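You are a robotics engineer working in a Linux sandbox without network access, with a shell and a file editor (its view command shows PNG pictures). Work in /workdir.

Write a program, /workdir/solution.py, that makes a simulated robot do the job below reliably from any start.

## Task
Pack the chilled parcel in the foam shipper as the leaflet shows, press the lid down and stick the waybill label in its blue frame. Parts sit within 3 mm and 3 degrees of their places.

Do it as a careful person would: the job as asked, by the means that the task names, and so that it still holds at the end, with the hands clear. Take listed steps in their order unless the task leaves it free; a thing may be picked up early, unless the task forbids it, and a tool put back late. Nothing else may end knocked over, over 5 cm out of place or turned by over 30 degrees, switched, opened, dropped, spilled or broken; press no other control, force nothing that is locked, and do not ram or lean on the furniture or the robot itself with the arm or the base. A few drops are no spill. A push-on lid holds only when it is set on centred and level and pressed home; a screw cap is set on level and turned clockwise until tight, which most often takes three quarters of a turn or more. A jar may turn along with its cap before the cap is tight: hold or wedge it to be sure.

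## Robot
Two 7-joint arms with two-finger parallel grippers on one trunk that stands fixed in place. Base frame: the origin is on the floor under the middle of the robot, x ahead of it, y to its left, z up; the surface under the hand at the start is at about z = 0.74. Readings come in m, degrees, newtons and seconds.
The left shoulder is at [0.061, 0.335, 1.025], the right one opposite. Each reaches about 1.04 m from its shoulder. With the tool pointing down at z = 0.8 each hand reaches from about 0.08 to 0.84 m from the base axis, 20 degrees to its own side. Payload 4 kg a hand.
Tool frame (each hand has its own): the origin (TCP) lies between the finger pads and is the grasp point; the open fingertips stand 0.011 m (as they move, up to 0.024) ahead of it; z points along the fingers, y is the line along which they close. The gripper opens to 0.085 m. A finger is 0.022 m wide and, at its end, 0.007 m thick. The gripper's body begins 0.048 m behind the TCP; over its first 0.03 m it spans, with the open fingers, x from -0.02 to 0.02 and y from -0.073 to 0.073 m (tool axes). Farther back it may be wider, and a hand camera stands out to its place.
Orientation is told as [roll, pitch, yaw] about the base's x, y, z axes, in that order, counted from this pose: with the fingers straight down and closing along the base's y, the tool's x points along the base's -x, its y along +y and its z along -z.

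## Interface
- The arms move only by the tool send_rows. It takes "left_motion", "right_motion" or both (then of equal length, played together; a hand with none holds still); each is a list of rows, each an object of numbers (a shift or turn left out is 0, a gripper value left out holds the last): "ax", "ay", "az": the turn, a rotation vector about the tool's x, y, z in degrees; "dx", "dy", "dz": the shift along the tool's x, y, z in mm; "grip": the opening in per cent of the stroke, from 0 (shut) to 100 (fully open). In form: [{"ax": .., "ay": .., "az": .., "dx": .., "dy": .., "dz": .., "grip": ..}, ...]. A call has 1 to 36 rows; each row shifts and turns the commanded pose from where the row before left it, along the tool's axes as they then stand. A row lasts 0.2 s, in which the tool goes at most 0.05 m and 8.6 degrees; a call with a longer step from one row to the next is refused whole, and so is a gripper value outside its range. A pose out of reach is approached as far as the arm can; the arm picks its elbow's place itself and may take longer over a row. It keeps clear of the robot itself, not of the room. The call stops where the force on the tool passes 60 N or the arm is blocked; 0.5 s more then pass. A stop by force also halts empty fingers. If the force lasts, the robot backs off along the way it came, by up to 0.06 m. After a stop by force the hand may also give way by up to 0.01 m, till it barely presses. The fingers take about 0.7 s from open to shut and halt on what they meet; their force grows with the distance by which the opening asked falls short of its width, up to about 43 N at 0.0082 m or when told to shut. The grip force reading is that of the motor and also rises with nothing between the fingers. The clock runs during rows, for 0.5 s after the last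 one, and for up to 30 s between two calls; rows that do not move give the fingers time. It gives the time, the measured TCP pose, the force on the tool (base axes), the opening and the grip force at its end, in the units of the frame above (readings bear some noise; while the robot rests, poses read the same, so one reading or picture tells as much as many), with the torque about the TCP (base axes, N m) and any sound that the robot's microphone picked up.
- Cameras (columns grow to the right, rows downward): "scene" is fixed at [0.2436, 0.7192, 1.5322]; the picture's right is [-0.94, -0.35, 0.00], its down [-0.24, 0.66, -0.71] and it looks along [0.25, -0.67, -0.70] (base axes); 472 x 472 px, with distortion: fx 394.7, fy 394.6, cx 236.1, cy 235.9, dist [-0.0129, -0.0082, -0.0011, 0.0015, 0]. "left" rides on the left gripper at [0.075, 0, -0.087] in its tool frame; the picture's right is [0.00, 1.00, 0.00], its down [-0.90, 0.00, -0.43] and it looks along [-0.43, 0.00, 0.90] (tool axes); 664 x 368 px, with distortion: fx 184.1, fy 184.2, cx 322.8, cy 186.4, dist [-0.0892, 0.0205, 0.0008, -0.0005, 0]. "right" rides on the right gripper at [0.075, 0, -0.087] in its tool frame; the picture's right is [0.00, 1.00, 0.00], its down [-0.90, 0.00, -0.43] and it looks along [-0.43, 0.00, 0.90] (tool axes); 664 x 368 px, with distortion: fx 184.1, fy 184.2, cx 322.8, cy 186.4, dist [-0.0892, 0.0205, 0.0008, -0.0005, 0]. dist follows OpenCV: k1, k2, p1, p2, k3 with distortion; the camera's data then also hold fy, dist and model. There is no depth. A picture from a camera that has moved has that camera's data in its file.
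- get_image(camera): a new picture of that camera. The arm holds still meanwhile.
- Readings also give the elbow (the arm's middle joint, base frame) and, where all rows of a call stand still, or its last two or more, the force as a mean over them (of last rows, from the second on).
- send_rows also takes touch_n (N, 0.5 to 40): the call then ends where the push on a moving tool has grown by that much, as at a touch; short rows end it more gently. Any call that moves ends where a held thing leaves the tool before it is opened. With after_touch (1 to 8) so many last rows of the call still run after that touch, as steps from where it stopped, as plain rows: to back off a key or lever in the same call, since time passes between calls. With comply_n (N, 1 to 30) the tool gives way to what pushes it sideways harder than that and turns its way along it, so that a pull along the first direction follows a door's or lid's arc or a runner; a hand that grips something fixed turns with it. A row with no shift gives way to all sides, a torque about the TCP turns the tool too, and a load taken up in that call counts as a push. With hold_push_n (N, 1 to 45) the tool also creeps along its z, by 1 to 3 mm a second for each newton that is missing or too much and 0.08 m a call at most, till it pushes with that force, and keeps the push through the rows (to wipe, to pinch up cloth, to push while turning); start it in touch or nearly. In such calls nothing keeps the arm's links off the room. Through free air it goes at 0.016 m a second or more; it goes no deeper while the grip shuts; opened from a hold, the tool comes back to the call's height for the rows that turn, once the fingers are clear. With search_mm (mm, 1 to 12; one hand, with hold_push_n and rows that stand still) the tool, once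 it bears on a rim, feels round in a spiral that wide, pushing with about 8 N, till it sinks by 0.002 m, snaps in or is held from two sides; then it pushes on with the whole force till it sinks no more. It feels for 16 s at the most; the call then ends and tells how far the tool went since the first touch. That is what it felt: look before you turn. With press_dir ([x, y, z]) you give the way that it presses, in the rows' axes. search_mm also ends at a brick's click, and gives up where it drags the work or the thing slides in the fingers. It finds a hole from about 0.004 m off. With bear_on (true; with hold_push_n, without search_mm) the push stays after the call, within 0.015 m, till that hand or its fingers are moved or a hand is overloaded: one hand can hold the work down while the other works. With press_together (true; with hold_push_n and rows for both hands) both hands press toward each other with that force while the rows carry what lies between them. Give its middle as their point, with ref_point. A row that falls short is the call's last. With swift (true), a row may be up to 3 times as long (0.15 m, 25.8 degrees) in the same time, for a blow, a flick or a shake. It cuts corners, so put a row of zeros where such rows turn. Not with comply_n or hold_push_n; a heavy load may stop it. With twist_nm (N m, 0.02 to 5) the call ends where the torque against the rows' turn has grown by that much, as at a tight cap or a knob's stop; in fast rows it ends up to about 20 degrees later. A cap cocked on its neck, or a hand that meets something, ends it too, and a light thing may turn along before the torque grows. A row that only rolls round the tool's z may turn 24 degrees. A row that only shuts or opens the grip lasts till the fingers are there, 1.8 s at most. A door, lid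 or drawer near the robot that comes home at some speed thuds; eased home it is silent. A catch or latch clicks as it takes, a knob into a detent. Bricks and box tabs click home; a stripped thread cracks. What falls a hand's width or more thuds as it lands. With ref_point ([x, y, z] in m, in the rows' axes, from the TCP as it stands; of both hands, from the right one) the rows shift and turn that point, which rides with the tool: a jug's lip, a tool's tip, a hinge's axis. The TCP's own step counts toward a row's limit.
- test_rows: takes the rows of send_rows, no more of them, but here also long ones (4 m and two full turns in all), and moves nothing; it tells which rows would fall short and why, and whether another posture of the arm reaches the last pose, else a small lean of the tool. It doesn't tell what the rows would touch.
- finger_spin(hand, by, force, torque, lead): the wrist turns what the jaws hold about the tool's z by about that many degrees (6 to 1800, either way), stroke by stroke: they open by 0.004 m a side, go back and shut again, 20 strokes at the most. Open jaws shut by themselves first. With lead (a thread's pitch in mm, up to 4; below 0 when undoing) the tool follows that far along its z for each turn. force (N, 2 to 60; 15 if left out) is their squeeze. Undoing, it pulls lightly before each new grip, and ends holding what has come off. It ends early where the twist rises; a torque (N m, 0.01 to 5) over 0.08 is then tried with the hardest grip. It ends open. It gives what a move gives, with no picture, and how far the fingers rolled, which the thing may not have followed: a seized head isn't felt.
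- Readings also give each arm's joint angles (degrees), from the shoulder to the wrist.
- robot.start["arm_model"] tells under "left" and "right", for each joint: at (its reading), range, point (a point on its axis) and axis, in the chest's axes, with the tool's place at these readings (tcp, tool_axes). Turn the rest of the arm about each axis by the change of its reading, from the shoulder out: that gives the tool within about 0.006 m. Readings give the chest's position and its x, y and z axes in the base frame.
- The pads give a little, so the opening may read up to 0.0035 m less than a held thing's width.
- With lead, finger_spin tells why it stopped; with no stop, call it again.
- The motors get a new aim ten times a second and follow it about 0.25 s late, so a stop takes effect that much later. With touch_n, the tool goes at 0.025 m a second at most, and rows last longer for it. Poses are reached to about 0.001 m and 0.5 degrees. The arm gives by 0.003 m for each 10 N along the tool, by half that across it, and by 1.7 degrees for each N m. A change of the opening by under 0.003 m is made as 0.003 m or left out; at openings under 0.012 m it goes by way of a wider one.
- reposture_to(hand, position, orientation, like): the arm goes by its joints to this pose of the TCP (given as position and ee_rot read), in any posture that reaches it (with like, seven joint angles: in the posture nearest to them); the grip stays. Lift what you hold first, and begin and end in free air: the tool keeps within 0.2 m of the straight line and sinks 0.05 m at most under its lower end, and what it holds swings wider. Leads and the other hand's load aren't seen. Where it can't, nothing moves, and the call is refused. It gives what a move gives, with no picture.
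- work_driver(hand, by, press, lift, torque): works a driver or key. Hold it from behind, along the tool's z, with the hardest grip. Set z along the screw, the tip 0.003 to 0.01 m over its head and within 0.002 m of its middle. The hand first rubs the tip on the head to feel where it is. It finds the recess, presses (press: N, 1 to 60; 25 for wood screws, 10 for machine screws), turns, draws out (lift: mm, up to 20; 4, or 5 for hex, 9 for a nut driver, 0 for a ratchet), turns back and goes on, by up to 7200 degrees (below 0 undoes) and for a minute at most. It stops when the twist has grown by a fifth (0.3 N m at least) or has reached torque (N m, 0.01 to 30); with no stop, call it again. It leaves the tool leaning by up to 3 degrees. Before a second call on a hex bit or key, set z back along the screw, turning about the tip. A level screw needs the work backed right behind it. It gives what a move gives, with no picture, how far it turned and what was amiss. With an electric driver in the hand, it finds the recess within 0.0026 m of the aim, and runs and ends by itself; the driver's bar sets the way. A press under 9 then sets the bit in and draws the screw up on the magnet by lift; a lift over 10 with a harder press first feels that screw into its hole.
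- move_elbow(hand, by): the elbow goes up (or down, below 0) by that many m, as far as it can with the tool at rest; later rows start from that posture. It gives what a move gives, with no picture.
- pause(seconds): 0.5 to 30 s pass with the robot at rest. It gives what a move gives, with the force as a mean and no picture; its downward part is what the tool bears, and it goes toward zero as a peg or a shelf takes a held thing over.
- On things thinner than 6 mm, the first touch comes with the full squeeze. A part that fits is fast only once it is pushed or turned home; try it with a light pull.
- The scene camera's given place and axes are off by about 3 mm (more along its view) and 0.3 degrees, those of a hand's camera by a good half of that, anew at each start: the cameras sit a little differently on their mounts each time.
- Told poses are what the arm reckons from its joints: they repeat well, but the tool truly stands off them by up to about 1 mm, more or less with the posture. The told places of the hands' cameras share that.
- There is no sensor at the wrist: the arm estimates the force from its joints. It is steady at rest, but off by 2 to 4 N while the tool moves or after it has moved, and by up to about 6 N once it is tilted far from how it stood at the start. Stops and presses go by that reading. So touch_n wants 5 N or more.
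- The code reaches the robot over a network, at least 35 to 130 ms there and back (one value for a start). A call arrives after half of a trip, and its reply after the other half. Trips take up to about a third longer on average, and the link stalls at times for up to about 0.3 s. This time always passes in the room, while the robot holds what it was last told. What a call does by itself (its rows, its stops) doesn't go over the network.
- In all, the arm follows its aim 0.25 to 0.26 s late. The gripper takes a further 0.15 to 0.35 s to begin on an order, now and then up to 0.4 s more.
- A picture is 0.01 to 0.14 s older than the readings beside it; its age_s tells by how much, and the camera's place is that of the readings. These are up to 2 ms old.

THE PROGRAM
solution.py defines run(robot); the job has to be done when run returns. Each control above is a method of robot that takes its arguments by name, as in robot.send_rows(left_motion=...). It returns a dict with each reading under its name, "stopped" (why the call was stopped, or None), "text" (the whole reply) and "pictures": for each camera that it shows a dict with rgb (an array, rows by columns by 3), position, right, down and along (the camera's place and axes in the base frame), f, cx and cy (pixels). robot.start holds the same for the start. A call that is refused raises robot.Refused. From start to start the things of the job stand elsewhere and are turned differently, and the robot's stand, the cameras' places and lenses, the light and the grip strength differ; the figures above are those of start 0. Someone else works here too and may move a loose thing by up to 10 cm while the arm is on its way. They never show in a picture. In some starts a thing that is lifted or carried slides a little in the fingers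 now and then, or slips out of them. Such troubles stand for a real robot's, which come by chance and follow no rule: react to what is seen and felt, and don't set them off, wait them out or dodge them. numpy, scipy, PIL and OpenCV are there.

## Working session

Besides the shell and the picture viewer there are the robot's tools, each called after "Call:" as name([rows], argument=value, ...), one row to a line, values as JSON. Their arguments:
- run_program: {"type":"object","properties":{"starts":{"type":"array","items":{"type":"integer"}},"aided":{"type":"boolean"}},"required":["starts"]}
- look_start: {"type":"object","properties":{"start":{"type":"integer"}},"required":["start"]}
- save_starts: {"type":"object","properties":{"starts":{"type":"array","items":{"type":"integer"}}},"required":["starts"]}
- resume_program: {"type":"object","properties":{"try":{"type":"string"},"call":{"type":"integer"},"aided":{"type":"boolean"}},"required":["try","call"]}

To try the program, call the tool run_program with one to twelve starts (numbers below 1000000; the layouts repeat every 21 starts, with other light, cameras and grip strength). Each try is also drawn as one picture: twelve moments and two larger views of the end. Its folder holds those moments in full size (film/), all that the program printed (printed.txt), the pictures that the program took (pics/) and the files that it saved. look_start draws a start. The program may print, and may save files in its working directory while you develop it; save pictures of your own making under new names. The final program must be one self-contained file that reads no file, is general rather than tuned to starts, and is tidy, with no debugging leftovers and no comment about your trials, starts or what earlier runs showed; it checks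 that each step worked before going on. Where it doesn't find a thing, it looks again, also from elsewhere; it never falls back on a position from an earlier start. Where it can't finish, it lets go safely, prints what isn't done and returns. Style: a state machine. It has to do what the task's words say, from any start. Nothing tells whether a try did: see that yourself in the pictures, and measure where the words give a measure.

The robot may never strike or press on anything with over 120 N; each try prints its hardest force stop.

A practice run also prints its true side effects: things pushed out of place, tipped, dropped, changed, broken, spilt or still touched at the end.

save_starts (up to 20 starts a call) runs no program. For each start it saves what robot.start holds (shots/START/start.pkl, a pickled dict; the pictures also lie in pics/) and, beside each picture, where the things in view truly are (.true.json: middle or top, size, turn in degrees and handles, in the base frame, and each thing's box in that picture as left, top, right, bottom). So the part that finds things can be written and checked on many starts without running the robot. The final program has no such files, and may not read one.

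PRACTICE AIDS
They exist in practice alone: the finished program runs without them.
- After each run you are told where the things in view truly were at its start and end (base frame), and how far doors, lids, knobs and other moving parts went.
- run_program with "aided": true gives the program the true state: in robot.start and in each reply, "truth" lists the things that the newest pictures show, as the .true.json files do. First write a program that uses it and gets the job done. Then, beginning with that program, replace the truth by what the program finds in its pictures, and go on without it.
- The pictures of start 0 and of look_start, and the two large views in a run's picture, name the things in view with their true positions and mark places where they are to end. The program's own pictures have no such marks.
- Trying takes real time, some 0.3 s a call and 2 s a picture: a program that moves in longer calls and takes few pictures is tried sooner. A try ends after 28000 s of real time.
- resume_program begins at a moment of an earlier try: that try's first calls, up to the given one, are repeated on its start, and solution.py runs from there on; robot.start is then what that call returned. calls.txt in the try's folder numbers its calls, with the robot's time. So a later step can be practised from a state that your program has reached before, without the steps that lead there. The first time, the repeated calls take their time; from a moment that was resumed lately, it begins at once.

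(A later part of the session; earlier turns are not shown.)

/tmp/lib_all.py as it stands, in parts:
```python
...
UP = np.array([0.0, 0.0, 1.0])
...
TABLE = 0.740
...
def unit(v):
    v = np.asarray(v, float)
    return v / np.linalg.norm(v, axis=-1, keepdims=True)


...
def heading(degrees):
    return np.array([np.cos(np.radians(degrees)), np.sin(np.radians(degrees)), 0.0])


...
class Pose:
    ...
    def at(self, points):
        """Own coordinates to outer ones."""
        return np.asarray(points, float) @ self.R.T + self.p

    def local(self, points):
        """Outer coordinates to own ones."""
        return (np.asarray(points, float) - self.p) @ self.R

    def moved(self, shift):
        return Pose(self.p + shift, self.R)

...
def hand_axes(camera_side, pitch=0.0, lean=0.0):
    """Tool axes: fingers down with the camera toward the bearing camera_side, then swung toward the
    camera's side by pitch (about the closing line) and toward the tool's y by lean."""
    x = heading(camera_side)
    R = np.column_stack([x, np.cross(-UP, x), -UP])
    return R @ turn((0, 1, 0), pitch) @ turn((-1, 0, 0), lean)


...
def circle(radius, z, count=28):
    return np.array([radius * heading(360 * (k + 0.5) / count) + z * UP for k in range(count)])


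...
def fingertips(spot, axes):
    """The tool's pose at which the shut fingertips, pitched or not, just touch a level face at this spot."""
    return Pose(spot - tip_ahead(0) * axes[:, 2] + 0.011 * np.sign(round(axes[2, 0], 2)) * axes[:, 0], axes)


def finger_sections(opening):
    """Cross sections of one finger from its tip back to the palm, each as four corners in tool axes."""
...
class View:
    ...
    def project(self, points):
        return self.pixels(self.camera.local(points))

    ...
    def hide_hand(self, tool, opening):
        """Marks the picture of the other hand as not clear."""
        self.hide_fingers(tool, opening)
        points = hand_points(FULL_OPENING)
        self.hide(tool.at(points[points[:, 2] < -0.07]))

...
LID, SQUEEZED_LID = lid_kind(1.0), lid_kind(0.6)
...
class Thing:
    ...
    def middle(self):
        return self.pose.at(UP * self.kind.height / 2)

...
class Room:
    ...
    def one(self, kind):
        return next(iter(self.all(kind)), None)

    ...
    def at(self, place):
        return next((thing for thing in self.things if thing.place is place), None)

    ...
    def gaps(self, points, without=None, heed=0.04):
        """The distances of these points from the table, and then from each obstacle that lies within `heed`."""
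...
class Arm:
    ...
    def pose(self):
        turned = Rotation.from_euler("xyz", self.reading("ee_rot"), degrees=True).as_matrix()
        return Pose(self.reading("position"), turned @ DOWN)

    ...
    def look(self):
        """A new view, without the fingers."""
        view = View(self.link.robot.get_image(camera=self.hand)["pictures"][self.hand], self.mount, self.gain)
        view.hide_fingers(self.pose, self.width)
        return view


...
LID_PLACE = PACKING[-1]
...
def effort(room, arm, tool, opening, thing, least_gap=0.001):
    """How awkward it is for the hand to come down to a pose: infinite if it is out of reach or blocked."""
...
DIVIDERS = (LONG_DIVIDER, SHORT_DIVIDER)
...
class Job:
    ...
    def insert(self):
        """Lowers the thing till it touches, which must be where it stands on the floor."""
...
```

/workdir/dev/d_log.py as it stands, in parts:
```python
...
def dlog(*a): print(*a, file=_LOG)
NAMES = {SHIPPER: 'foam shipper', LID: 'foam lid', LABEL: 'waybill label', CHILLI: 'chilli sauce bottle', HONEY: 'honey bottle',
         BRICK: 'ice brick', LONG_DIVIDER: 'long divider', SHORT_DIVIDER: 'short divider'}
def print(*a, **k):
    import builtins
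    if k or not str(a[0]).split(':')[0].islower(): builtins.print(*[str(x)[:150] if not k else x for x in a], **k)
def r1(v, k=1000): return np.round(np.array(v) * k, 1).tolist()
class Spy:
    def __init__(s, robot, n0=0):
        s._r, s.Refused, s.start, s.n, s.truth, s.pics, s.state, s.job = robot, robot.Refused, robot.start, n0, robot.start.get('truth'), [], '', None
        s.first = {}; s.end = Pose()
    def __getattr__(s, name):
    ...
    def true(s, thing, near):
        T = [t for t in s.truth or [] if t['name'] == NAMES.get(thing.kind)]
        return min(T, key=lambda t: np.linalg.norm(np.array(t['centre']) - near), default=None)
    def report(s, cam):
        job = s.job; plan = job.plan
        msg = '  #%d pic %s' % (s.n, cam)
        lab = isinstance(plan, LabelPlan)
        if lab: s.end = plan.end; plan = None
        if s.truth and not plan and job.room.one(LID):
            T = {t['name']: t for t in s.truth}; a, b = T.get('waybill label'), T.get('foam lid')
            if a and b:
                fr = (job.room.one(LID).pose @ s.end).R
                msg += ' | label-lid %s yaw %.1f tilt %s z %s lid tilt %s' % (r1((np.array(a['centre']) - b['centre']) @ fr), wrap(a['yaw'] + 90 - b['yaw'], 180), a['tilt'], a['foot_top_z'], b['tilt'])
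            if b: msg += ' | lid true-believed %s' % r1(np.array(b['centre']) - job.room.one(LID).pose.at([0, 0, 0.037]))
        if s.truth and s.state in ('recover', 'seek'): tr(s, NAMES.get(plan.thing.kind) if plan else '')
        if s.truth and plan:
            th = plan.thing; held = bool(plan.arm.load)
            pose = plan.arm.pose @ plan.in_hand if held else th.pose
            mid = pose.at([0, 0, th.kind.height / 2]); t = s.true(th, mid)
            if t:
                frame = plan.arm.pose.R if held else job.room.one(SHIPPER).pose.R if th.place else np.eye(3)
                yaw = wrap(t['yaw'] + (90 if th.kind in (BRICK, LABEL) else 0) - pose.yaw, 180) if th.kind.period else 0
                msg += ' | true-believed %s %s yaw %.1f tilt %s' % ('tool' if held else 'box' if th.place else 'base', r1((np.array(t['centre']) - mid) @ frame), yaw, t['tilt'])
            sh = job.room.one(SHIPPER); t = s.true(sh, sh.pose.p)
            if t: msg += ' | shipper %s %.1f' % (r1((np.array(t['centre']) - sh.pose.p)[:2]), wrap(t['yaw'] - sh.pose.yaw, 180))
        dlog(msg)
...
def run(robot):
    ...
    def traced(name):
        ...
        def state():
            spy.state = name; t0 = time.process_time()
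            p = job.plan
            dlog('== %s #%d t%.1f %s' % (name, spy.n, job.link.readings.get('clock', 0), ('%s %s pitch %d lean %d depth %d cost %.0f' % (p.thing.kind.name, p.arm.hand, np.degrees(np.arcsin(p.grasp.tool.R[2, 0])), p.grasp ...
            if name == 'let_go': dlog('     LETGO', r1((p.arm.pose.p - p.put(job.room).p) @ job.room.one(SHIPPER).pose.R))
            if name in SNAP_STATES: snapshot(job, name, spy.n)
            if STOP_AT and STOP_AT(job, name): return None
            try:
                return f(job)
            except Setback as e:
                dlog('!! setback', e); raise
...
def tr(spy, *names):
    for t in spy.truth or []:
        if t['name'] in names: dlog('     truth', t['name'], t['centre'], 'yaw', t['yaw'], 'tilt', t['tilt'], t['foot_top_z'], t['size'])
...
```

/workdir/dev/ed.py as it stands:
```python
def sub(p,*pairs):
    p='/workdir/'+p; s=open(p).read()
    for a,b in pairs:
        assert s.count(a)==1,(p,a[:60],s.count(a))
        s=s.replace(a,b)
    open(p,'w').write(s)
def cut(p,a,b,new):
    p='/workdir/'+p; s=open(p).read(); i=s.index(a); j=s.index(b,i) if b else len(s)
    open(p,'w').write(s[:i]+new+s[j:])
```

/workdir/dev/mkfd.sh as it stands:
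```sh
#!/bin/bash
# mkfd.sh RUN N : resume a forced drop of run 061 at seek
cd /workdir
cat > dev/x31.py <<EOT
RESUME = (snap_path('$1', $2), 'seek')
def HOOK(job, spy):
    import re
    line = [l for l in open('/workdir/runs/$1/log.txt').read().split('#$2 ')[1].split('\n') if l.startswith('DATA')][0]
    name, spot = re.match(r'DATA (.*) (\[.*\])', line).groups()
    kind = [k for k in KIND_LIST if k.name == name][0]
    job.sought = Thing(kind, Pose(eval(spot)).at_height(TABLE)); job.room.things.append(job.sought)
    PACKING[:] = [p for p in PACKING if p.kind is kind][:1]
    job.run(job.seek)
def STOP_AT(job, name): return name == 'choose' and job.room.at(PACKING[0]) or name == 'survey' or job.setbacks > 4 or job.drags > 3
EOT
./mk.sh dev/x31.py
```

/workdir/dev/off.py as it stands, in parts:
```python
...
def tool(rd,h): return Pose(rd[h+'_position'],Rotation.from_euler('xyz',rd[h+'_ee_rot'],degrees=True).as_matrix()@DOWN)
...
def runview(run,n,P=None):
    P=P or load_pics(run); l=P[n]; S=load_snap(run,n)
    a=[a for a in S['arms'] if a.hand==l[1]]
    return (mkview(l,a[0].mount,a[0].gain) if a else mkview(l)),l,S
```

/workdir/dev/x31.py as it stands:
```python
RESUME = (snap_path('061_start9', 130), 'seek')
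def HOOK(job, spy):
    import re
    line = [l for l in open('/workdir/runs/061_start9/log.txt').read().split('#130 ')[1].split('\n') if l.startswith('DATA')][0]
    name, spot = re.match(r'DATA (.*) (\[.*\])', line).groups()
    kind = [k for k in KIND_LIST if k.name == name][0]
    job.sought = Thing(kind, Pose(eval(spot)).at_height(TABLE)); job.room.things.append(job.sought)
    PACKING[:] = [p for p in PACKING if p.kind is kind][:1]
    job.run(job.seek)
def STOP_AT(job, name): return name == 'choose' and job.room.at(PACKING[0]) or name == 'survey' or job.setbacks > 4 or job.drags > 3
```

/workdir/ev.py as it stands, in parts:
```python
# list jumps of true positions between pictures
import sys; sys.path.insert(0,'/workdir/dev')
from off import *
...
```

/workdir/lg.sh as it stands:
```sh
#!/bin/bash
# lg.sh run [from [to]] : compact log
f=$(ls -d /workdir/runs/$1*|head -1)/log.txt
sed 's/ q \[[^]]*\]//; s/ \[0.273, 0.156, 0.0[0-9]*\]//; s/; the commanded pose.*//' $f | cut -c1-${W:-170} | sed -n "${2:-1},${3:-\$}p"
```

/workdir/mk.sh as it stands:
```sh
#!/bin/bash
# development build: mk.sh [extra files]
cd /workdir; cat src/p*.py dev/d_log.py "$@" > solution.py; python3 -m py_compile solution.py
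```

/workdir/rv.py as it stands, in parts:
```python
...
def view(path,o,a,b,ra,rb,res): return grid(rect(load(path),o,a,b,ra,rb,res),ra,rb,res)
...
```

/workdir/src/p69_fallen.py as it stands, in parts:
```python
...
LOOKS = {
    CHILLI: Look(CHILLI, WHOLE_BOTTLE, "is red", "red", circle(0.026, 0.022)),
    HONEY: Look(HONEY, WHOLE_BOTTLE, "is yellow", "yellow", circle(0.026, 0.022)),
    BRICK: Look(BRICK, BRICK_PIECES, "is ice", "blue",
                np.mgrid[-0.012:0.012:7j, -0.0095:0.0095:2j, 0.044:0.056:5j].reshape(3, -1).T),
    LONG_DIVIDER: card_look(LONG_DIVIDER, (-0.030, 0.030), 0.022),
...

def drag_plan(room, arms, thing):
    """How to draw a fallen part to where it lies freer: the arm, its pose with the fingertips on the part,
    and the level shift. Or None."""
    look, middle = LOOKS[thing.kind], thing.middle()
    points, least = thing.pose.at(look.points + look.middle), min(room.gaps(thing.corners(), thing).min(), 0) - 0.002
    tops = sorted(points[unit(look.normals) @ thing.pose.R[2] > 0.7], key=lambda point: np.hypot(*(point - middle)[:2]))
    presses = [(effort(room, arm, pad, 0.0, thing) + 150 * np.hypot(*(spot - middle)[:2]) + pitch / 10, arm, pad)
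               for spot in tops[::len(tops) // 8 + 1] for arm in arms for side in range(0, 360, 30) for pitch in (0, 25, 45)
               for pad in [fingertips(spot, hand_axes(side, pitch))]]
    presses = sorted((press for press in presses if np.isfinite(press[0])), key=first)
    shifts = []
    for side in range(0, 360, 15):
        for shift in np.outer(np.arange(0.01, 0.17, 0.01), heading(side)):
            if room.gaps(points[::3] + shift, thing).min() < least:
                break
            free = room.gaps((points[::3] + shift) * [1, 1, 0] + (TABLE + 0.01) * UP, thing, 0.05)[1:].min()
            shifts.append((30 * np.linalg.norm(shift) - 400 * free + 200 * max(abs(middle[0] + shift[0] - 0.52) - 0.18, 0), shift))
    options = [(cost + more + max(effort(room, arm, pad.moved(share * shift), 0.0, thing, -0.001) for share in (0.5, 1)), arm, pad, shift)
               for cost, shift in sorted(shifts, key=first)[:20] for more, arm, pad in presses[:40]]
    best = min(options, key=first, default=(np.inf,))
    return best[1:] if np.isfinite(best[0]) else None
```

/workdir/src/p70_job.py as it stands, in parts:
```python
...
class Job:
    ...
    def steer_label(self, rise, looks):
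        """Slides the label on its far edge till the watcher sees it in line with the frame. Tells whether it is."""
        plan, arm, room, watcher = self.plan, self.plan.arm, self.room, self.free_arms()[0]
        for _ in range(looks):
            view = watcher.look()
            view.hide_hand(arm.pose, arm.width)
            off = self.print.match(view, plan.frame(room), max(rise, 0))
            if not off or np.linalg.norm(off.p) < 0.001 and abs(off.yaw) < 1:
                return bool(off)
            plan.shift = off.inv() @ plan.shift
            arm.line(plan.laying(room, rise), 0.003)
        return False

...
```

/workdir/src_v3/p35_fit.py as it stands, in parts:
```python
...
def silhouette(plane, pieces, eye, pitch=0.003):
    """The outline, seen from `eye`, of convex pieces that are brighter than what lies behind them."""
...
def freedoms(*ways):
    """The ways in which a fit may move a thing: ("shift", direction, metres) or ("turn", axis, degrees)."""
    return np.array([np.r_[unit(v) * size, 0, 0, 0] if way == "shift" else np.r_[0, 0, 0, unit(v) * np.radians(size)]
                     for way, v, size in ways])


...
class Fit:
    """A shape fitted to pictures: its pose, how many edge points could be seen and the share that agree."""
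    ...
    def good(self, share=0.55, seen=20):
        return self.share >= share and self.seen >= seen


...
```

Call:
resume_program(try="061_start9", call=130, aided=true)

```text
start 9: the program ran to its end; ended at 203 s after 36 calls; force stops 0; side effects: none; picture: runs/065_start9/film.png
truly, at the start (base frame, m): foam shipper middle [0.397, -0.002, 0.771], turned 4.0 degrees; long divider middle [0.763, -0.02, 0.767], turned -90.0 degrees; short divider middle [0.725, -0.02, 0.767], turned -90.0 degrees; short divider middle [0.687, -0.02, 0.767], turned -90.0 degrees; chilli sauce bottle middle [0.34, -0.158, 0.779], turned 86.0 degrees; honey bottle middle [0.607, -0.15, 0.779], turned -146.0 degrees; chilli sauce bottle middle [0.609, -0.4, 0.779], turned -125.0 degrees; chilli sauce bottle middle [0.46, -0.381, 0.779], turned -177.0 degrees; honey bottle middle [0.512, -0.234, 0.779], turned 153.0 degrees; chilli sauce bottle middle [0.459, -0.143, 0.779], turned -68.0 degrees; ice brick middle [0.385, 0.226, 0.774], turned 61.0 degrees; ice brick middle [0.713, 0.382, 0.774], turned -1.0 degrees; ice brick middle [0.646, 0.362, 0.774], turned -121.0 degrees; ice brick middle [0.848, 0.337, 0.774], turned -26.0 degrees; foam lid middle [0.603, 0.227, 0.777], turned -8.0 degrees; waybill label middle [0.731, -0.292, 0.815], turned -89.0 degrees
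truly, at the end (base frame, m): foam shipper middle [0.397, -0.002, 0.771], turned 4.0 degrees; long divider middle [0.76, -0.02, 0.767], turned -90.0 degrees; short divider middle [0.368, -0.004, 0.777], turned -86.0 degrees; short divider middle [0.566, -0.017, 0.741], turned -90.0 degrees; chilli sauce bottle middle [0.339, -0.184, 0.779], turned 93.0 degrees; honey bottle middle [0.635, -0.179, 0.779], turned -140.0 degrees; chilli sauce bottle middle [0.609, -0.4, 0.779], turned -125.0 degrees; chilli sauce bottle middle [0.46, -0.381, 0.779], turned -177.0 degrees; honey bottle middle [0.512, -0.234, 0.779], turned 153.0 degrees; chilli sauce bottle middle [0.459, -0.143, 0.779], turned -68.0 degrees; ice brick middle [0.385, 0.226, 0.774], turned 61.0 degrees; ice brick middle [0.713, 0.382, 0.774], turned -1.0 degrees; ice brick middle [0.642, 0.368, 0.774], turned -114.0 degrees; ice brick middle [0.848, 0.337, 0.774], turned -26.0 degrees; foam lid middle [0.603, 0.227, 0.777], turned -8.0 degrees; waybill label middle [0.731, -0.292, 0.815], turned -89.0 degrees
```

```bash
cd /workdir; ./lg.sh 065 | grep -v "label-lid"
```

```text
== seek #130 t155.1 
  #132 t157.6 send_ r n5 [0.6368, -0.1434, 0.8923] F [0.2, -0.4, 0.7] w 0.0851 0.0 
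  #135 t160.3 send_ r n6 [0.5048, -0.0475, 0.9306] F [0.6, -0.4, 1.6] w 0.0851 0.2 
  #138 t162.3 send_ r n6 [0.3737, -0.1446, 0.8914] F [0.8, 1.5, 1.2] w 0.0851 0.1 
     fit[sight_shipper] share 0.97 n561 shift [-0.6, -0.6, 0.0] turn 0.1
  #141 t166.6 send_ r n3 [0.4342, -0.1186, 0.8716] F [0.7, -0.1, 0.7] w 0.0851 0.2 
  #144 t168.6 send_ r n6 [0.5657, -0.0216, 0.9115] F [-0.7, -0.5, 0.7] w 0.0851 0.0 
  #147 t170.7 send_ r n6 [0.6979, -0.1194, 0.8721] F [1.4, 1.6, 0.8] w 0.0851 0.0 
     fit[sight_shipper] share 0.91 n495 shift [0.1, 0.1, 0.0] turn 0.0
== choose #148 t170.7 
== approach #148 t170.7 short divider right pitch 12 lean 3 depth 30 cost 2
  #150 t178.2 send_ r n5 [0.7233, -0.042, 0.8349] F [0.2, 1.7, 1.6] w 0.02 0.1 
  #151 pic right | true-believed base [0.1, -0.6, 0.0] yaw 0.1 tilt 0 | shipper [-0.3, 0.2] 0.4
     fit[locate] share 0.91 n64 shift [0.0, -0.6, 0.0] turn 0.2
== take #151 t178.2 
  #152 t179.3 send_ r n2 [0.723, -0.0428, 0.8212] F [0.4, 1.2, 2.3] w 0.02 0.1 
  #153 t181.7 send_ r n9 [0.7236, -0.0425, 0.7864] F [1.2, 0.8, 4.0] w 0.02 0.1 
  #154 t182.7 send_ r n2 [0.7234, -0.0425, 0.7852] F [1.0, 0.8, 3.7] w 0.02 0.0 
  #155 t184.0 send_ r n1 [0.7234, -0.0425, 0.7851] F [0.9, 0.8, 3.4] w 0.0029 15.3 
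  #156 t185.4 send_ r n4 [0.7218, -0.0429, 0.8058] F [0.2, 1.0, 0.1] w 0.0029 15.6 
== carry #156 t185.4 
  #158 t188.9 send_ r n13 [0.3688, -0.0271, 0.8952] F [1.0, 0.0, 1.2] w 0.0029 15.8 
  #159 pic right | true-believed tool [0.1, 0.7, -0.1] yaw 0.3 tilt 0 | shipper [-0.3, 0.2] 0.4
     fit[sight_shipper] share 1.00 n175 shift [0.3, -0.1, 0.0] turn 0.0
== insert #159 t188.9 
  #160 t191.8 send_ r n11 [0.3695, -0.0263, 0.8485] F [0.8, -0.3, 2.6] w 0.0029 15.5 
  #161 t192.8 send_ r n2 [0.3694, -0.0275, 0.8485] F [0.9, 0.9, 2.7] w 0.0029 15.9 
  #162 t197.4 send_ r n23 [0.3689, -0.0274, 0.7939] F [-0.5, -0.3, 4.2] w 0.0029 15.5 stopped in row 20 (right hand): the force on the tool changed by as much as was aske
== let_go #162 t197.4 
     LETGO [-0.2, -0.2, -1.4]
  #163 t198.9 send_ r n1 [0.3689, -0.0274, 0.7941] F [0.1, 0.4, 2.3] w 0.0141 0.1 
  #164 t201.1 send_ r n8 [0.3689, -0.0279, 0.8954] F [0.6, -0.1, 1.3] w 0.0141 0.0 
  #165 t202.7 send_ r n1 [0.3689, -0.0278, 0.8953] F [0.5, -0.2, 1.3] w 0.0851 0.1 
== inspect #165 t202.7 
  #166 pic right | true-believed box [0.3, 0.1, 0.0] yaw 0.4 tilt 0 | shipper [-0.6, 0.2] 0.4
     fit[sight_shipper] share 1.00 n187 shift [-0.2, -0.2, 0.0] turn 0.1
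     fit[stands_packed] share 1.00 n64 shift [0.2, -0.3, 0.0] turn 0.1
== choose #166 t202.7 
== end t202.7
```

```bash
cd /workdir; sed -i 's/^    job.run(job.seek)/    mine = job.sought; Room.loose = lambda self, k: [t for t in self.all(k) if not t.place and (k is not kind or t is mine)]\n    job.run(job.seek)/' dev/mkfd.sh; python3 - <<'EOF'
import sys; sys.path.insert(0,'/workdir/dev')
from ed import *
sub('dev/d_log.py',("        if s.truth and s.state in ('recover', 'seek'): tr(s, NAMES.get(plan.thing.kind) if plan else '')\n",""),
("""            if name == 'let_go': dlog""","""            if name == 'choose' and spy.last == 'seek':
                th = job.sought; t = spy.true(th, th.middle())
                dlog('     FOUND', th.kind.name, th.middle().round(3).tolist(), 'tilt %.0f' % th.pose.tilt, th.fallen, t and ('err', r1(t['centre'] - th.middle()), 'tilt', t['tilt']))
            spy.last = name
            if name == 'let_go': dlog"""),
("s.first = {};","s.first = {}; s.last = '';"),
("if s.truth and not plan and job.room.one(LID):","if s.truth and not plan and job.room.at(LID_PLACE):"))
EOF
dev/mkfd.sh 061_start9 130
```

```text
(no output)
```

Call:
resume_program(try="061_start9", call=130, aided=true)

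```text
start 9: the program ran to its end; ended at 272 s after 69 calls; force stops 0; side effects: none; picture: runs/066_start9/film.png
truly, at the start (base frame, m): foam shipper middle [0.397, -0.002, 0.771], turned 4.0 degrees; long divider middle [0.763, -0.02, 0.767], turned -90.0 degrees; short divider middle [0.725, -0.02, 0.767], turned -90.0 degrees; short divider middle [0.687, -0.02, 0.767], turned -90.0 degrees; chilli sauce bottle middle [0.34, -0.158, 0.779], turned 86.0 degrees; honey bottle middle [0.607, -0.15, 0.779], turned -146.0 degrees; chilli sauce bottle middle [0.609, -0.4, 0.779], turned -125.0 degrees; chilli sauce bottle middle [0.46, -0.381, 0.779], turned -177.0 degrees; honey bottle middle [0.512, -0.234, 0.779], turned 153.0 degrees; chilli sauce bottle middle [0.459, -0.143, 0.779], turned -68.0 degrees; ice brick middle [0.385, 0.226, 0.774], turned 61.0 degrees; ice brick middle [0.713, 0.382, 0.774], turned -1.0 degrees; ice brick middle [0.646, 0.362, 0.774], turned -121.0 degrees; ice brick middle [0.848, 0.337, 0.774], turned -26.0 degrees; foam lid middle [0.603, 0.227, 0.777], turned -8.0 degrees; waybill label middle [0.731, -0.292, 0.815], turned -89.0 degrees
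truly, at the end (base frame, m): foam shipper middle [0.397, -0.002, 0.771], turned 4.0 degrees; long divider middle [0.76, -0.02, 0.767], turned -90.0 degrees; short divider middle [0.725, -0.02, 0.767], turned -90.0 degrees; short divider middle [0.369, -0.005, 0.777], turned 94.0 degrees; chilli sauce bottle middle [0.339, -0.184, 0.779], turned 93.0 degrees; honey bottle middle [0.635, -0.179, 0.779], turned -140.0 degrees; chilli sauce bottle middle [0.609, -0.4, 0.779], turned -125.0 degrees; chilli sauce bottle middle [0.46, -0.381, 0.779], turned -177.0 degrees; honey bottle middle [0.512, -0.234, 0.779], turned 153.0 degrees; chilli sauce bottle middle [0.459, -0.143, 0.779], turned -68.0 degrees; ice brick middle [0.385, 0.226, 0.774], turned 61.0 degrees; ice brick middle [0.713, 0.382, 0.774], turned -1.0 degrees; ice brick middle [0.642, 0.368, 0.774], turned -114.0 degrees; ice brick middle [0.848, 0.337, 0.774], turned -26.0 degrees; foam lid middle [0.603, 0.227, 0.777], turned -8.0 degrees; waybill label middle [0.731, -0.292, 0.815], turned -89.0 degrees
```

```bash
cd /workdir; ./lg.sh 066 | grep -v "pic [a-z]*$"
```

```text
== seek #130 t155.1 
  #132 t157.0 send_ r n5 [0.6371, -0.1447, 0.8922] F [0.0, 0.3, 0.4] w 0.0851 0.0 
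  #135 t158.9 send_ r n6 [0.5055, -0.0476, 0.9319] F [0.8, -0.8, 0.8] w 0.0851 0.0 
  #138 t160.9 send_ r n6 [0.3729, -0.1442, 0.8917] F [1.4, 1.3, 1.9] w 0.0851 0.2 
     fit[sight_shipper] share 0.97 n556 shift [-0.8, -0.6, 0.0] turn 0.1
  #141 t164.4 send_ r n3 [0.4332, -0.1194, 0.8789] F [0.1, 0.5, 1.2] w 0.0851 0.1 
  #144 t166.5 send_ r n6 [0.5648, -0.0226, 0.9192] F [-1.1, -1.4, 0.8] w 0.0851 0.0 
  #147 t169.2 send_ r n6 [0.6968, -0.1187, 0.8792] F [1.3, 0.8, 1.7] w 0.0851 0.0 
     fit[sight_shipper] share 0.99 n507 shift [0.6, -0.1, 0.0] turn 0.0
== choose #148 t169.2 
     FOUND short divider [0.565, -0.016, 0.741] tilt 90 True ('err', [0.8, -1.2, -0.5], 'tilt', 90)
== drag #148 t169.2 
  #150 t183.2 send_ r n19 [0.5655, -0.017, 0.7984] F [-2.2, 0.2, 1.6] w 0.0 14.4 
  #151 t186.5 send_ r n17 [0.5655, -0.0162, 0.7671] F [-1.2, -0.7, 3.4] w 0.0 9.7 stopped in row 14 (right hand): the force on the tool changed by as much as was asked
  #152 t189.2 send_ r n11 [0.6083, -0.041, 0.7666] F [-3.4, 0.7, 7.1] w 0.0 9.8 
  #153 t190.4 send_ r n3 [0.6079, -0.042, 0.8142] F [-0.3, -0.4, -0.3] w 0.0 14.4 
== seek #153 t190.4 
  #155 t192.8 send_ r n7 [0.5048, -0.1723, 0.8714] F [1.5, -0.1, 0.7] w 0.0851 0.0 
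  #158 t195.3 send_ r n6 [0.6017, -0.04, 0.9099] F [-0.8, -1.3, 0.3] w 0.0851 0.0 
  #161 t197.6 send_ r n6 [0.5052, 0.0917, 0.8705] F [1.4, -0.7, 1.9] w 0.0851 0.0 
     fit[sight_shipper] share 0.99 n215 shift [0.0, 0.0, 0.0] turn 0.0
== choose #162 t197.6 
     FOUND short divider [0.597, -0.032, 0.741] tilt 90 True ('err', [-0.1, -1.1, -0.5], 'tilt', 90)
== approach #162 t197.6 short divider left pitch 0 lean 0 depth 40 cost 11
  #164 t210.9 send_ r n14 [0.4204, -0.4492, 1.0216] F [0.2, 1.4, 0.5] w 0.0851 0.2 
  #166 t215.0 send_ l n17 [0.5971, 0.026, 0.8205] F [3.0, -1.3, 0.5] w 0.0612 0.0 
  #167 t216.0 send_ l n2 [0.5975, 0.028, 0.8189] F [2.7, -0.2, 0.1] w 0.0612 0.0 
== take #167 t216.0 
  #168 t216.9 send_ l n2 [0.598, 0.0232, 0.8069] F [-0.2, -1.0, -0.7] w 0.0612 0.1 
  #169 t219.5 send_ l n10 [0.597, 0.0078, 0.7642] F [1.9, -1.0, 1.3] w 0.0612 0.1 
  #170 t220.5 send_ l n2 [0.5979, 0.0074, 0.7642] F [2.1, -1.6, 1.3] w 0.0612 0.0 
  #171 t222.2 send_ l n1 [0.5979, 0.0074, 0.7647] F [2.1, -0.5, 1.1] w 0.044 19.5 
  #172 t223.6 send_ l n4 [0.5978, 0.0074, 0.7846] F [1.8, -0.3, -0.3] w 0.044 19.7 
== carry #172 t223.6 
== hand_over #172 t223.6 
  #174 t228.9 send_ l n23 [0.5349, 0.026, 0.9898] F [3.2, -2.1, 0.5] w 0.044 19.5 
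  #176 t231.7 send_ r n10 [0.5987, -0.0799, 1.0236] F [0.7, 1.8, 0.3] w 0.0205 0.2 
  #177 t232.9 send_ r n3 [0.5942, -0.0527, 0.9957] F [1.2, 1.4, 3.0] w 0.0205 0.1 
  #178 t235.7 send_ r n11 [0.589, -0.017, 0.9605] F [1.4, 1.3, 2.9] w 0.0205 0.0 
  #179 t236.9 send_ r n1 [0.589, -0.0172, 0.9603] F [1.0, 1.2, 2.9] w 0.0033 15.4 
  #180 t238.0 send_ l n1 [0.535, 0.0261, 0.9896] F [1.7, -2.1, 0.7] w 0.0552 0.0 
  #181 t240.6 send_ l n10 [0.5438, 0.0824, 1.0456] F [3.9, -4.6, 1.8] w 0.0552 0.0 
== carry #181 t240.6 
  #183 t243.4 send_ l n10 [0.4209, 0.4516, 1.02] F [1.8, -0.4, -0.6] w 0.0851 0.1 
== show_divider #183 t243.4 
  #185 t245.7 send_ r n8 [0.5801, -0.0074, 0.928] F [0.6, -0.8, 1.8] w 0.0029 15.2 
  #187 t250.8 send_ l n22 [0.5939, 0.1649, 0.9305] F [4.5, -1.9, 1.9] w 0.0851 0.0 
  #188 pic left | true-believed tool [0.8, -0.8, -1.5] yaw 0.2 tilt 1 | shipper [-0.6, 0.4] 0.3
     fit[note_slide] share 0.74 n91 shift [2.7, 1.1, -0.2] turn 1.6
     fit[note_slide] share 0.76 n91 shift [2.6, 1.2, -0.1] turn 1.6
     fit[note_slide] share 0.74 n91 shift [2.7, 1.0, -0.2] turn 1.7
== carry #188 t250.8 
  #190 t256.0 send_ l n22 [0.4215, 0.4511, 1.0203] F [1.4, -1.5, -0.7] w 0.0851 0.0 
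  #192 t259.7 send_ r n15 [0.3661, 0.0243, 0.8928] F [1.4, -0.6, 0.8] w 0.0029 15.1 
  #193 pic right | true-believed tool [-1.0, 0.9, -0.9] yaw 0.2 tilt 1 | shipper [-0.6, 0.4] 0.3
     fit[sight_shipper] share 1.00 n151 shift [-0.0, 0.6, 0.0] turn 0.1
== insert #193 t259.7 
  #194 t262.6 send_ r n11 [0.3664, 0.0249, 0.8449] F [1.3, 0.5, 2.4] w 0.0029 15.1 
  #195 t267.2 send_ r n23 [0.3668, 0.0251, 0.7918] F [0.8, -0.9, 2.2] w 0.0029 15.2 stopped in row 20 (right hand): the force on the tool changed by as much as was asked
== let_go #195 t267.2 
     LETGO [1.0, 0.3, -0.9]
  #196 t268.4 send_ r n1 [0.3668, 0.0251, 0.7918] F [0.8, -0.7, 1.6] w 0.0141 0.1 
  #197 t270.6 send_ r n8 [0.3668, 0.0254, 0.8953] F [0.0, -0.2, 0.6] w 0.0141 0.0 
  #198 t272.2 send_ r n1 [0.3668, 0.0254, 0.8951] F [-0.1, -0.3, 0.7] w 0.0851 0.0 
== inspect #198 t272.2 
  #199 pic right | true-believed box [1.3, -1.5, 0.0] yaw 0.4 tilt 0 | shipper [-0.6, -0.3] 0.4
     fit[sight_shipper] share 0.99 n171 shift [-0.0, -1.1, 0.0] turn 0.2
     fit[stands_packed] share 0.98 n64 shift [1.4, -0.7, 0.0] turn 0.0
== choose #199 t272.2 
== end t272.2
```

```bash
cd /workdir/dev; cat > t31.py <<'EOF'
from off import *
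ims=[]
for run,n in (('062',84),('063',103),('066',188)):
    v,l,S=runview(run,n); other='left' if l[1]=='right' else 'right'; T=tool(l[3],other)
    u=v.project(T.at([0,0,0.02])); src=np.clip(v.rgb,0,255).astype(np.uint8)[...,::-1].copy()
    W,H,sc=260,110,5
    im=cv2.resize(cv2.getRectSubPix(src,(W+1,H+1),tuple(map(float,np.round(u)))),None,fx=sc,fy=sc,interpolation=cv2.INTER_CUBIC)
    side=np.sign(T.local(v.camera.p)[1])
    for s in finger_sections(0.003)[:4]:
        for q in v.project(T.at(s*[1,side,1])): cv2.circle(im,tuple(int(x) for x in (q-np.round(u)+[W/2+0.5,H/2+0.5])*sc),2,(255,0,255),-1)
    ims.append(im)
cv2.imwrite('/workdir/v/a.png',np.vstack(ims))
EOF
python3 t31.py
```

```text
(no output)
```

View /workdir/v/a.png

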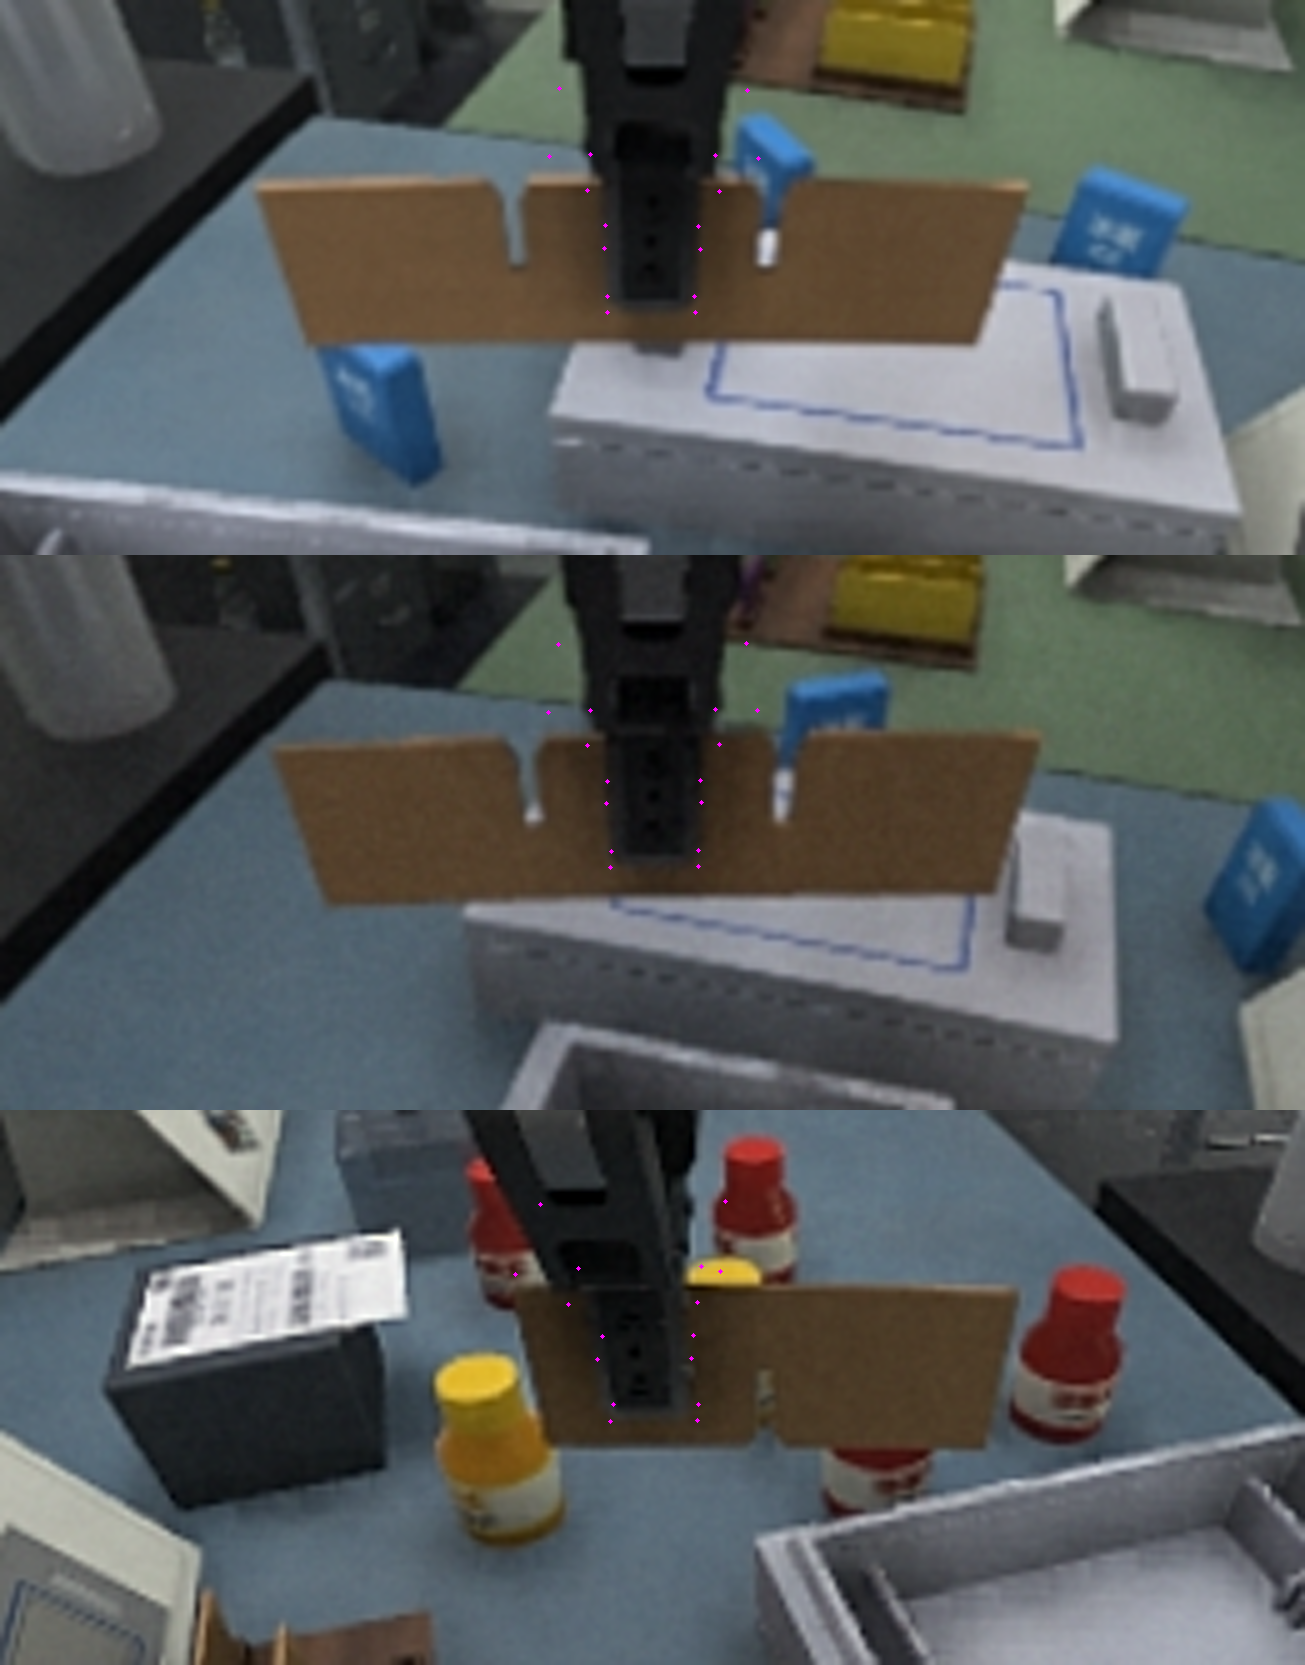

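```bash
cd /workdir/dev; sed -n 1,52p ../src/p35_fit.py; cat >> ../src/p68_find.py <<'EOF'


def align_on_finger(view, tool, opening):
    """Corrects a view's camera by where it shows the other hand's finger against the divider that this holds."""
    finger = np.vstack(finger_sections(opening)[:2]) * [1, np.sign(tool.local(view.camera.p)[1]), 1]
    fit = Fit(lambda eye: [silhouette("blue", [finger], eye, 0.002)], tool, [view], freedoms(("shift", tool.R[:, 0], 0.003)))
    if fit.good(0.35):
        view.camera = view.camera.moved(tool.p - fit.pose.p)
EOF
cat > t32.py <<'EOF'
from off import *
for run,n in (('062',84),('063',103),('066',188)):
    v,l,S=runview(run,n); other='left' if l[1]=='right' else 'right'; T=tool(l[3],other); w=l[3][other+'_gripper_width']
    finger = np.vstack(finger_sections(w)[:2]) * [1, np.sign(T.local(v.camera.p)[1]), 1]
    fit = Fit(lambda eye: [silhouette("blue", [finger], eye, 0.002)], T, [v], freedoms(("shift", T.R[:, 0], 0.003)))
    print(run,fit.share,fit.seen,T.local(fit.pose.p)*1000)
EOF
python3 t32.py
```

```text
# ---------------------------------------------------------------- fitting shapes to pictures

class Edges:
    """Points on a thing's edges, in its own axes, each with the edge's direction and the side on which
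    the picture plane is brighter."""

    def __init__(self, plane, points, along, bright, least=3.0):
        self.plane, self.points, self.along, self.bright, self.least = plane, points, along, bright, least

    def only(self, keep):
        return Edges(self.plane, self.points[keep], self.along[keep], self.bright[keep], self.least)


def rectangle(plane, half, z, bright_inside=True, pitch=0.006, trim=0.004):
    """The edges of a level rectangle."""
    points, along, inward = [], [], []
    for axis in (0, 1):
        run = np.linspace(trim - half[axis], half[axis] - trim, max(3, int(2 * half[axis] / pitch)))
        t, n = np.eye(3)[axis], np.eye(3)[1 - axis]
        for sign in (-1, 1):
            points.append(run[:, None] * t + sign * half[1 - axis] * n + z * UP)
            along.append(np.tile(t, (len(run), 1)))
            inward.append(np.tile(-sign * n, (len(run), 1)))
    return Edges(plane, np.vstack(points), np.vstack(along), np.vstack(inward) * (1 if bright_inside else -1))


def silhouette(plane, pieces, eye, pitch=0.003):
    """The outline, seen from `eye`, of convex pieces that are brighter than what lies behind them."""
    ahead = unit(np.vstack(pieces).mean(0) - eye)
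    across = np.linalg.svd(ahead[None])[2][1:]

    def flat(points):
        return (100 * (points - eye) @ across.T / np.maximum((points - eye) @ ahead, 1e-3)[:, None]).astype(np.float32)

    rings = [piece[cv2.convexHull(flat(piece), returnPoints=False)[:, 0]] for piece in pieces]
    points, along, bright = [], [], []
    for ring, piece in zip(rings, pieces):
        others = [flat(other) for other in rings if other is not ring]
        for a, b in zip(ring, np.roll(ring, -1, 0)):
            count = max(1, round(np.linalg.norm(b - a) / pitch))
            run = a + (b - a) * ((np.arange(count) + 0.5) / count)[:, None]
            for point, (u, v) in zip(run, flat(run).tolist()):
                if all(cv2.pointPolygonTest(other, (u, v), True) < -0.3 for other in others):
                    points.append(point)
                    along.append(b - a)
                    bright.append(piece.mean(0) - point)
    points, along, bright = (np.reshape(v, (-1, 3)) for v in (points, along, bright))
    return Edges(plane, points, unit(along), unit(bright), least=6.0)


062 0.7307692307692307 52 [-0.0938 -0.     -0.    ]
063 0.7307692307692307 52 [ 0.0422 -0.      0.    ]
066 0.6 50 [ 1.4317 -0.      0.    ]
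```

```bash
cd /workdir; python3 - <<'EOF'
import sys; sys.path.insert(0,'/workdir/dev')
from ed import *
sub('src/p70_job.py',("""        view = watcher.look()
        view.hide_hand(arm.pose, arm.width)
        plan.note_slide""","""        view = watcher.look()
        align_on_finger(view, arm.pose, arm.width)
        view.hide_hand(arm.pose, arm.width)
        plan.note_slide"""))
EOF
dev/mkfd.sh 061_start2 50
```

```text
(no output)
```

Call:
resume_program(try="061_start2", call=50, aided=true)

```text
start 2: the program ran to its end; ended at 86 s after 18 calls; force stops 0; side effects: none; picture: runs/067_start2/film.png
truly, at the start (base frame, m): foam shipper middle [0.561, 0.026, 0.771], turned -87.0 degrees; long divider middle [0.763, 0.03, 0.767], turned -90.0 degrees; short divider middle [0.725, 0.03, 0.767], turned -90.0 degrees; short divider middle [0.687, 0.03, 0.767], turned -90.0 degrees; chilli sauce bottle middle [0.422, 0.01, 0.779], turned -167.0 degrees; honey bottle middle [0.737, -0.107, 0.779], turned 84.0 degrees; chilli sauce bottle middle [0.339, -0.149, 0.779], turned -109.0 degrees; chilli sauce bottle middle [0.596, -0.3, 0.779], turned 48.0 degrees; honey bottle middle [0.382, -0.304, 0.779], turned 31.0 degrees; chilli sauce bottle middle [0.56, -0.178, 0.779], turned 51.0 degrees; ice brick middle [0.282, 0.392, 0.774], turned 115.0 degrees; ice brick middle [0.372, 0.167, 0.774], turned -54.0 degrees; ice brick middle [0.621, 0.412, 0.774], turned -106.0 degrees; ice brick middle [0.832, 0.371, 0.774], turned 43.0 degrees; foam lid middle [0.639, 0.281, 0.777], turned 0.0 degrees; waybill label middle [0.739, -0.231, 0.815], turned -89.0 degrees
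truly, at the end (base frame, m): foam shipper middle [0.56, 0.026, 0.771], turned -87.0 degrees; long divider middle [0.651, 0.026, 0.76], turned -87.0 degrees; short divider middle [0.725, 0.03, 0.767], turned -90.0 degrees; short divider middle [0.687, 0.03, 0.767], turned -90.0 degrees; chilli sauce bottle middle [0.422, 0.01, 0.779], turned -167.0 degrees; honey bottle middle [0.737, -0.107, 0.779], turned 84.0 degrees; chilli sauce bottle middle [0.339, -0.149, 0.779], turned -109.0 degrees; chilli sauce bottle middle [0.596, -0.3, 0.779], turned 48.0 degrees; honey bottle middle [0.382, -0.304, 0.779], turned 31.0 degrees; chilli sauce bottle middle [0.56, -0.178, 0.779], turned 51.0 degrees; ice brick middle [0.282, 0.392, 0.774], turned 115.0 degrees; ice brick middle [0.372, 0.167, 0.774], turned -54.0 degrees; ice brick middle [0.621, 0.412, 0.774], turned -106.0 degrees; ice brick middle [0.832, 0.371, 0.774], turned 43.0 degrees; foam lid middle [0.639, 0.281, 0.777], turned 0.0 degrees; waybill label middle [0.739, -0.231, 0.815], turned -89.0 degrees
```

```bash
cd /workdir; ./lg.sh 067 | grep -v "pic [a-z]*$"
```

```text
== seek #50 t68.2 
  #52 t70.8 send_ l n5 [0.7304, 0.1321, 0.8923] F [0.1, -0.6, -0.9] w 0.0851 0.2 
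  #55 t73.7 send_ l n6 [0.5984, 0.035, 0.9314] F [-0.2, 0.8, -0.5] w 0.0851 0.0 
  #58 t75.8 send_ l n6 [0.4663, 0.1324, 0.8915] F [-0.8, 1.3, -0.2] w 0.0851 0.1 
     fit[sight_shipper] share 0.93 n494 shift [0.1, 0.5, 0.0] turn 0.1
  #61 t80.7 send_ l n9 [0.4952, -0.0363, 0.8903] F [-0.7, 0.9, -1.2] w 0.0851 0.1 
  #64 t83.2 send_ l n5 [0.6306, 0.0368, 0.9223] F [0.3, -0.5, -0.8] w 0.0851 0.0 
  #67 t85.6 send_ l n5 [0.6269, 0.1933, 0.8906] F [0.0, -0.1, -0.3] w 0.0851 0.1 
     fit[sight_shipper] share 1.00 n463 shift [0.2, -0.4, 0.0] turn 0.1
== choose #68 t85.6 
     FOUND long divider [0.651, 0.027, 0.76] tilt 27 True ('err', [0.5, -0.8, -0.3], 'tilt', 31)
== drag #68 t85.6 
== survey #68 t85.6 
== end t85.6
```

```bash
cd /workdir; python3 - <<'EOF'
import sys; sys.path.insert(0,'/workdir/dev')
from ed import *
cut('src/p69_fallen.py','def drag_plan',None,'''def free_shifts(room, thing):
    """The level shifts by which a fallen part can be slid, each with a cost that is low where it then lies free."""
    look, middle = LOOKS[thing.kind], thing.middle()
    points = thing.pose.at(look.points[::3] + look.middle)
    least = min(room.gaps(points, thing).min(), 0) - 0.002
    ends = (middle + np.outer(SIDES, thing.pose.R[:, 0]) * max(thing.kind.size - 0.03, 0)) * [1, 1, 0] + (TABLE + 0.01) * UP
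    for side in range(0, 360, 15):
        for shift in np.outer(np.arange(0.01, 0.17, 0.01), heading(thing.pose.yaw + side)):
            if room.gaps(points + shift, thing).min() < least:
                break
            free = max(room.gaps(end[None] + shift, thing, 0.07)[1:].min() for end in ends)
            yield 30 * np.linalg.norm(shift) - 400 * free + 200 * max(abs(middle[0] + shift[0] - 0.52) - 0.18, 0), shift


def drag_plan(room, arms, thing):
    """How to slide a fallen part to where it lies freer: the arm, its pose with the fingertips on the part or on the
    table behind a divider's end, and the level shift. Or None."""
    look, middle, kind = LOOKS[thing.kind], thing.middle(), thing.kind
    tops = thing.pose.at(look.points + look.middle)[unit(look.normals) @ thing.pose.R[2] > 0.7]
    tops = sorted(((150 * np.hypot(*(top - middle)[:2]), top, 0 * UP) for top in tops), key=first)
    behind = [(4, thing.pose.at((-side * (kind.size + 0.016), 0, z)) * [1, 1, 0] + TABLE * UP, side * thing.pose.R[:, 0])
              for side in SIDES for z in (0.005, 0.022, 0.039) if kind in DIVIDERS]
    shifts, options = sorted(free_shifts(room, thing), key=first), []
    for (cost, spot, way), arm in itertools.product(tops[::len(tops) // 8 + 1] + behind, arms):
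        pads = [fingertips(spot, hand_axes(thing.pose.yaw + side, pitch)) for side in range(0, 360, 30) for pitch in (0, 25, 45)]
        pads = sorted(((effort(room, arm, pad, 0.0, thing, -0.001) - 20 * pad.R[2, 2], pad) for pad in pads), key=first)[:4]
        ways = [(more, shift + 0.01 * way) for more, shift in shifts if unit(shift) @ way >= 0.98 * way.any()][:12]
        options += [(cost + pad_cost + more + max(effort(room, arm, pad.moved(t * shift), 0.0, thing, -0.001) for t in (0.5, 1)),
                     arm, pad, shift) for pad_cost, pad in pads if np.isfinite(pad_cost) for more, shift in ways]
    best = min(options, key=first, default=(np.inf,))
    return best[1:] if np.isfinite(best[0]) else None
'''.replace('- 20 * pad.R[2, 2]','+ 20 * pad.R[2, 2]'))
EOF
cd dev; python3 t29.py 12,43,13,27,52,60; cd ..; dev/mkfd.sh 061_start2 50
```

```text
12 long  tilt 24 z 35 [0.65 0.03] 3.4s None
    drag 2.3s ('right', array([ 0.002, -0.009,  0.026]), 25, array([0.018, 0.078, 0.   ]))
13 ice b tilt 90 z 9 [0.49 0.27] 0.1s None
    drag 1.2s ('left', array([-0.01 ,  0.031,  0.009]), 0, array([-0.06 ,  0.001,  0.   ]))
27 ice b tilt 90 z 9 [0.84 0.23] 0.1s None
    drag 0.9s ('left', array([0.013, 0.001, 0.014]), 25, array([-0.078,  0.14 ,  0.   ]))
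43 short tilt 90 z 1 [ 0.57 -0.02] 3.4s None
    drag 3.8s ('right', array([-0.001, -0.001,  0.001]), 0, array([0.04 , 0.001, 0.   ]))
52 ice b tilt 90 z 27 [0.49 0.13] 0.2s None
    drag 2.7s ('left', array([-0.006, -0.004,  0.027]), 0, array([-0.063, -0.03 ,  0.   ]))
60 ice b tilt 88 z 27 [ 0.61 -0.02] 0.2s None
    drag 0.9s None
```

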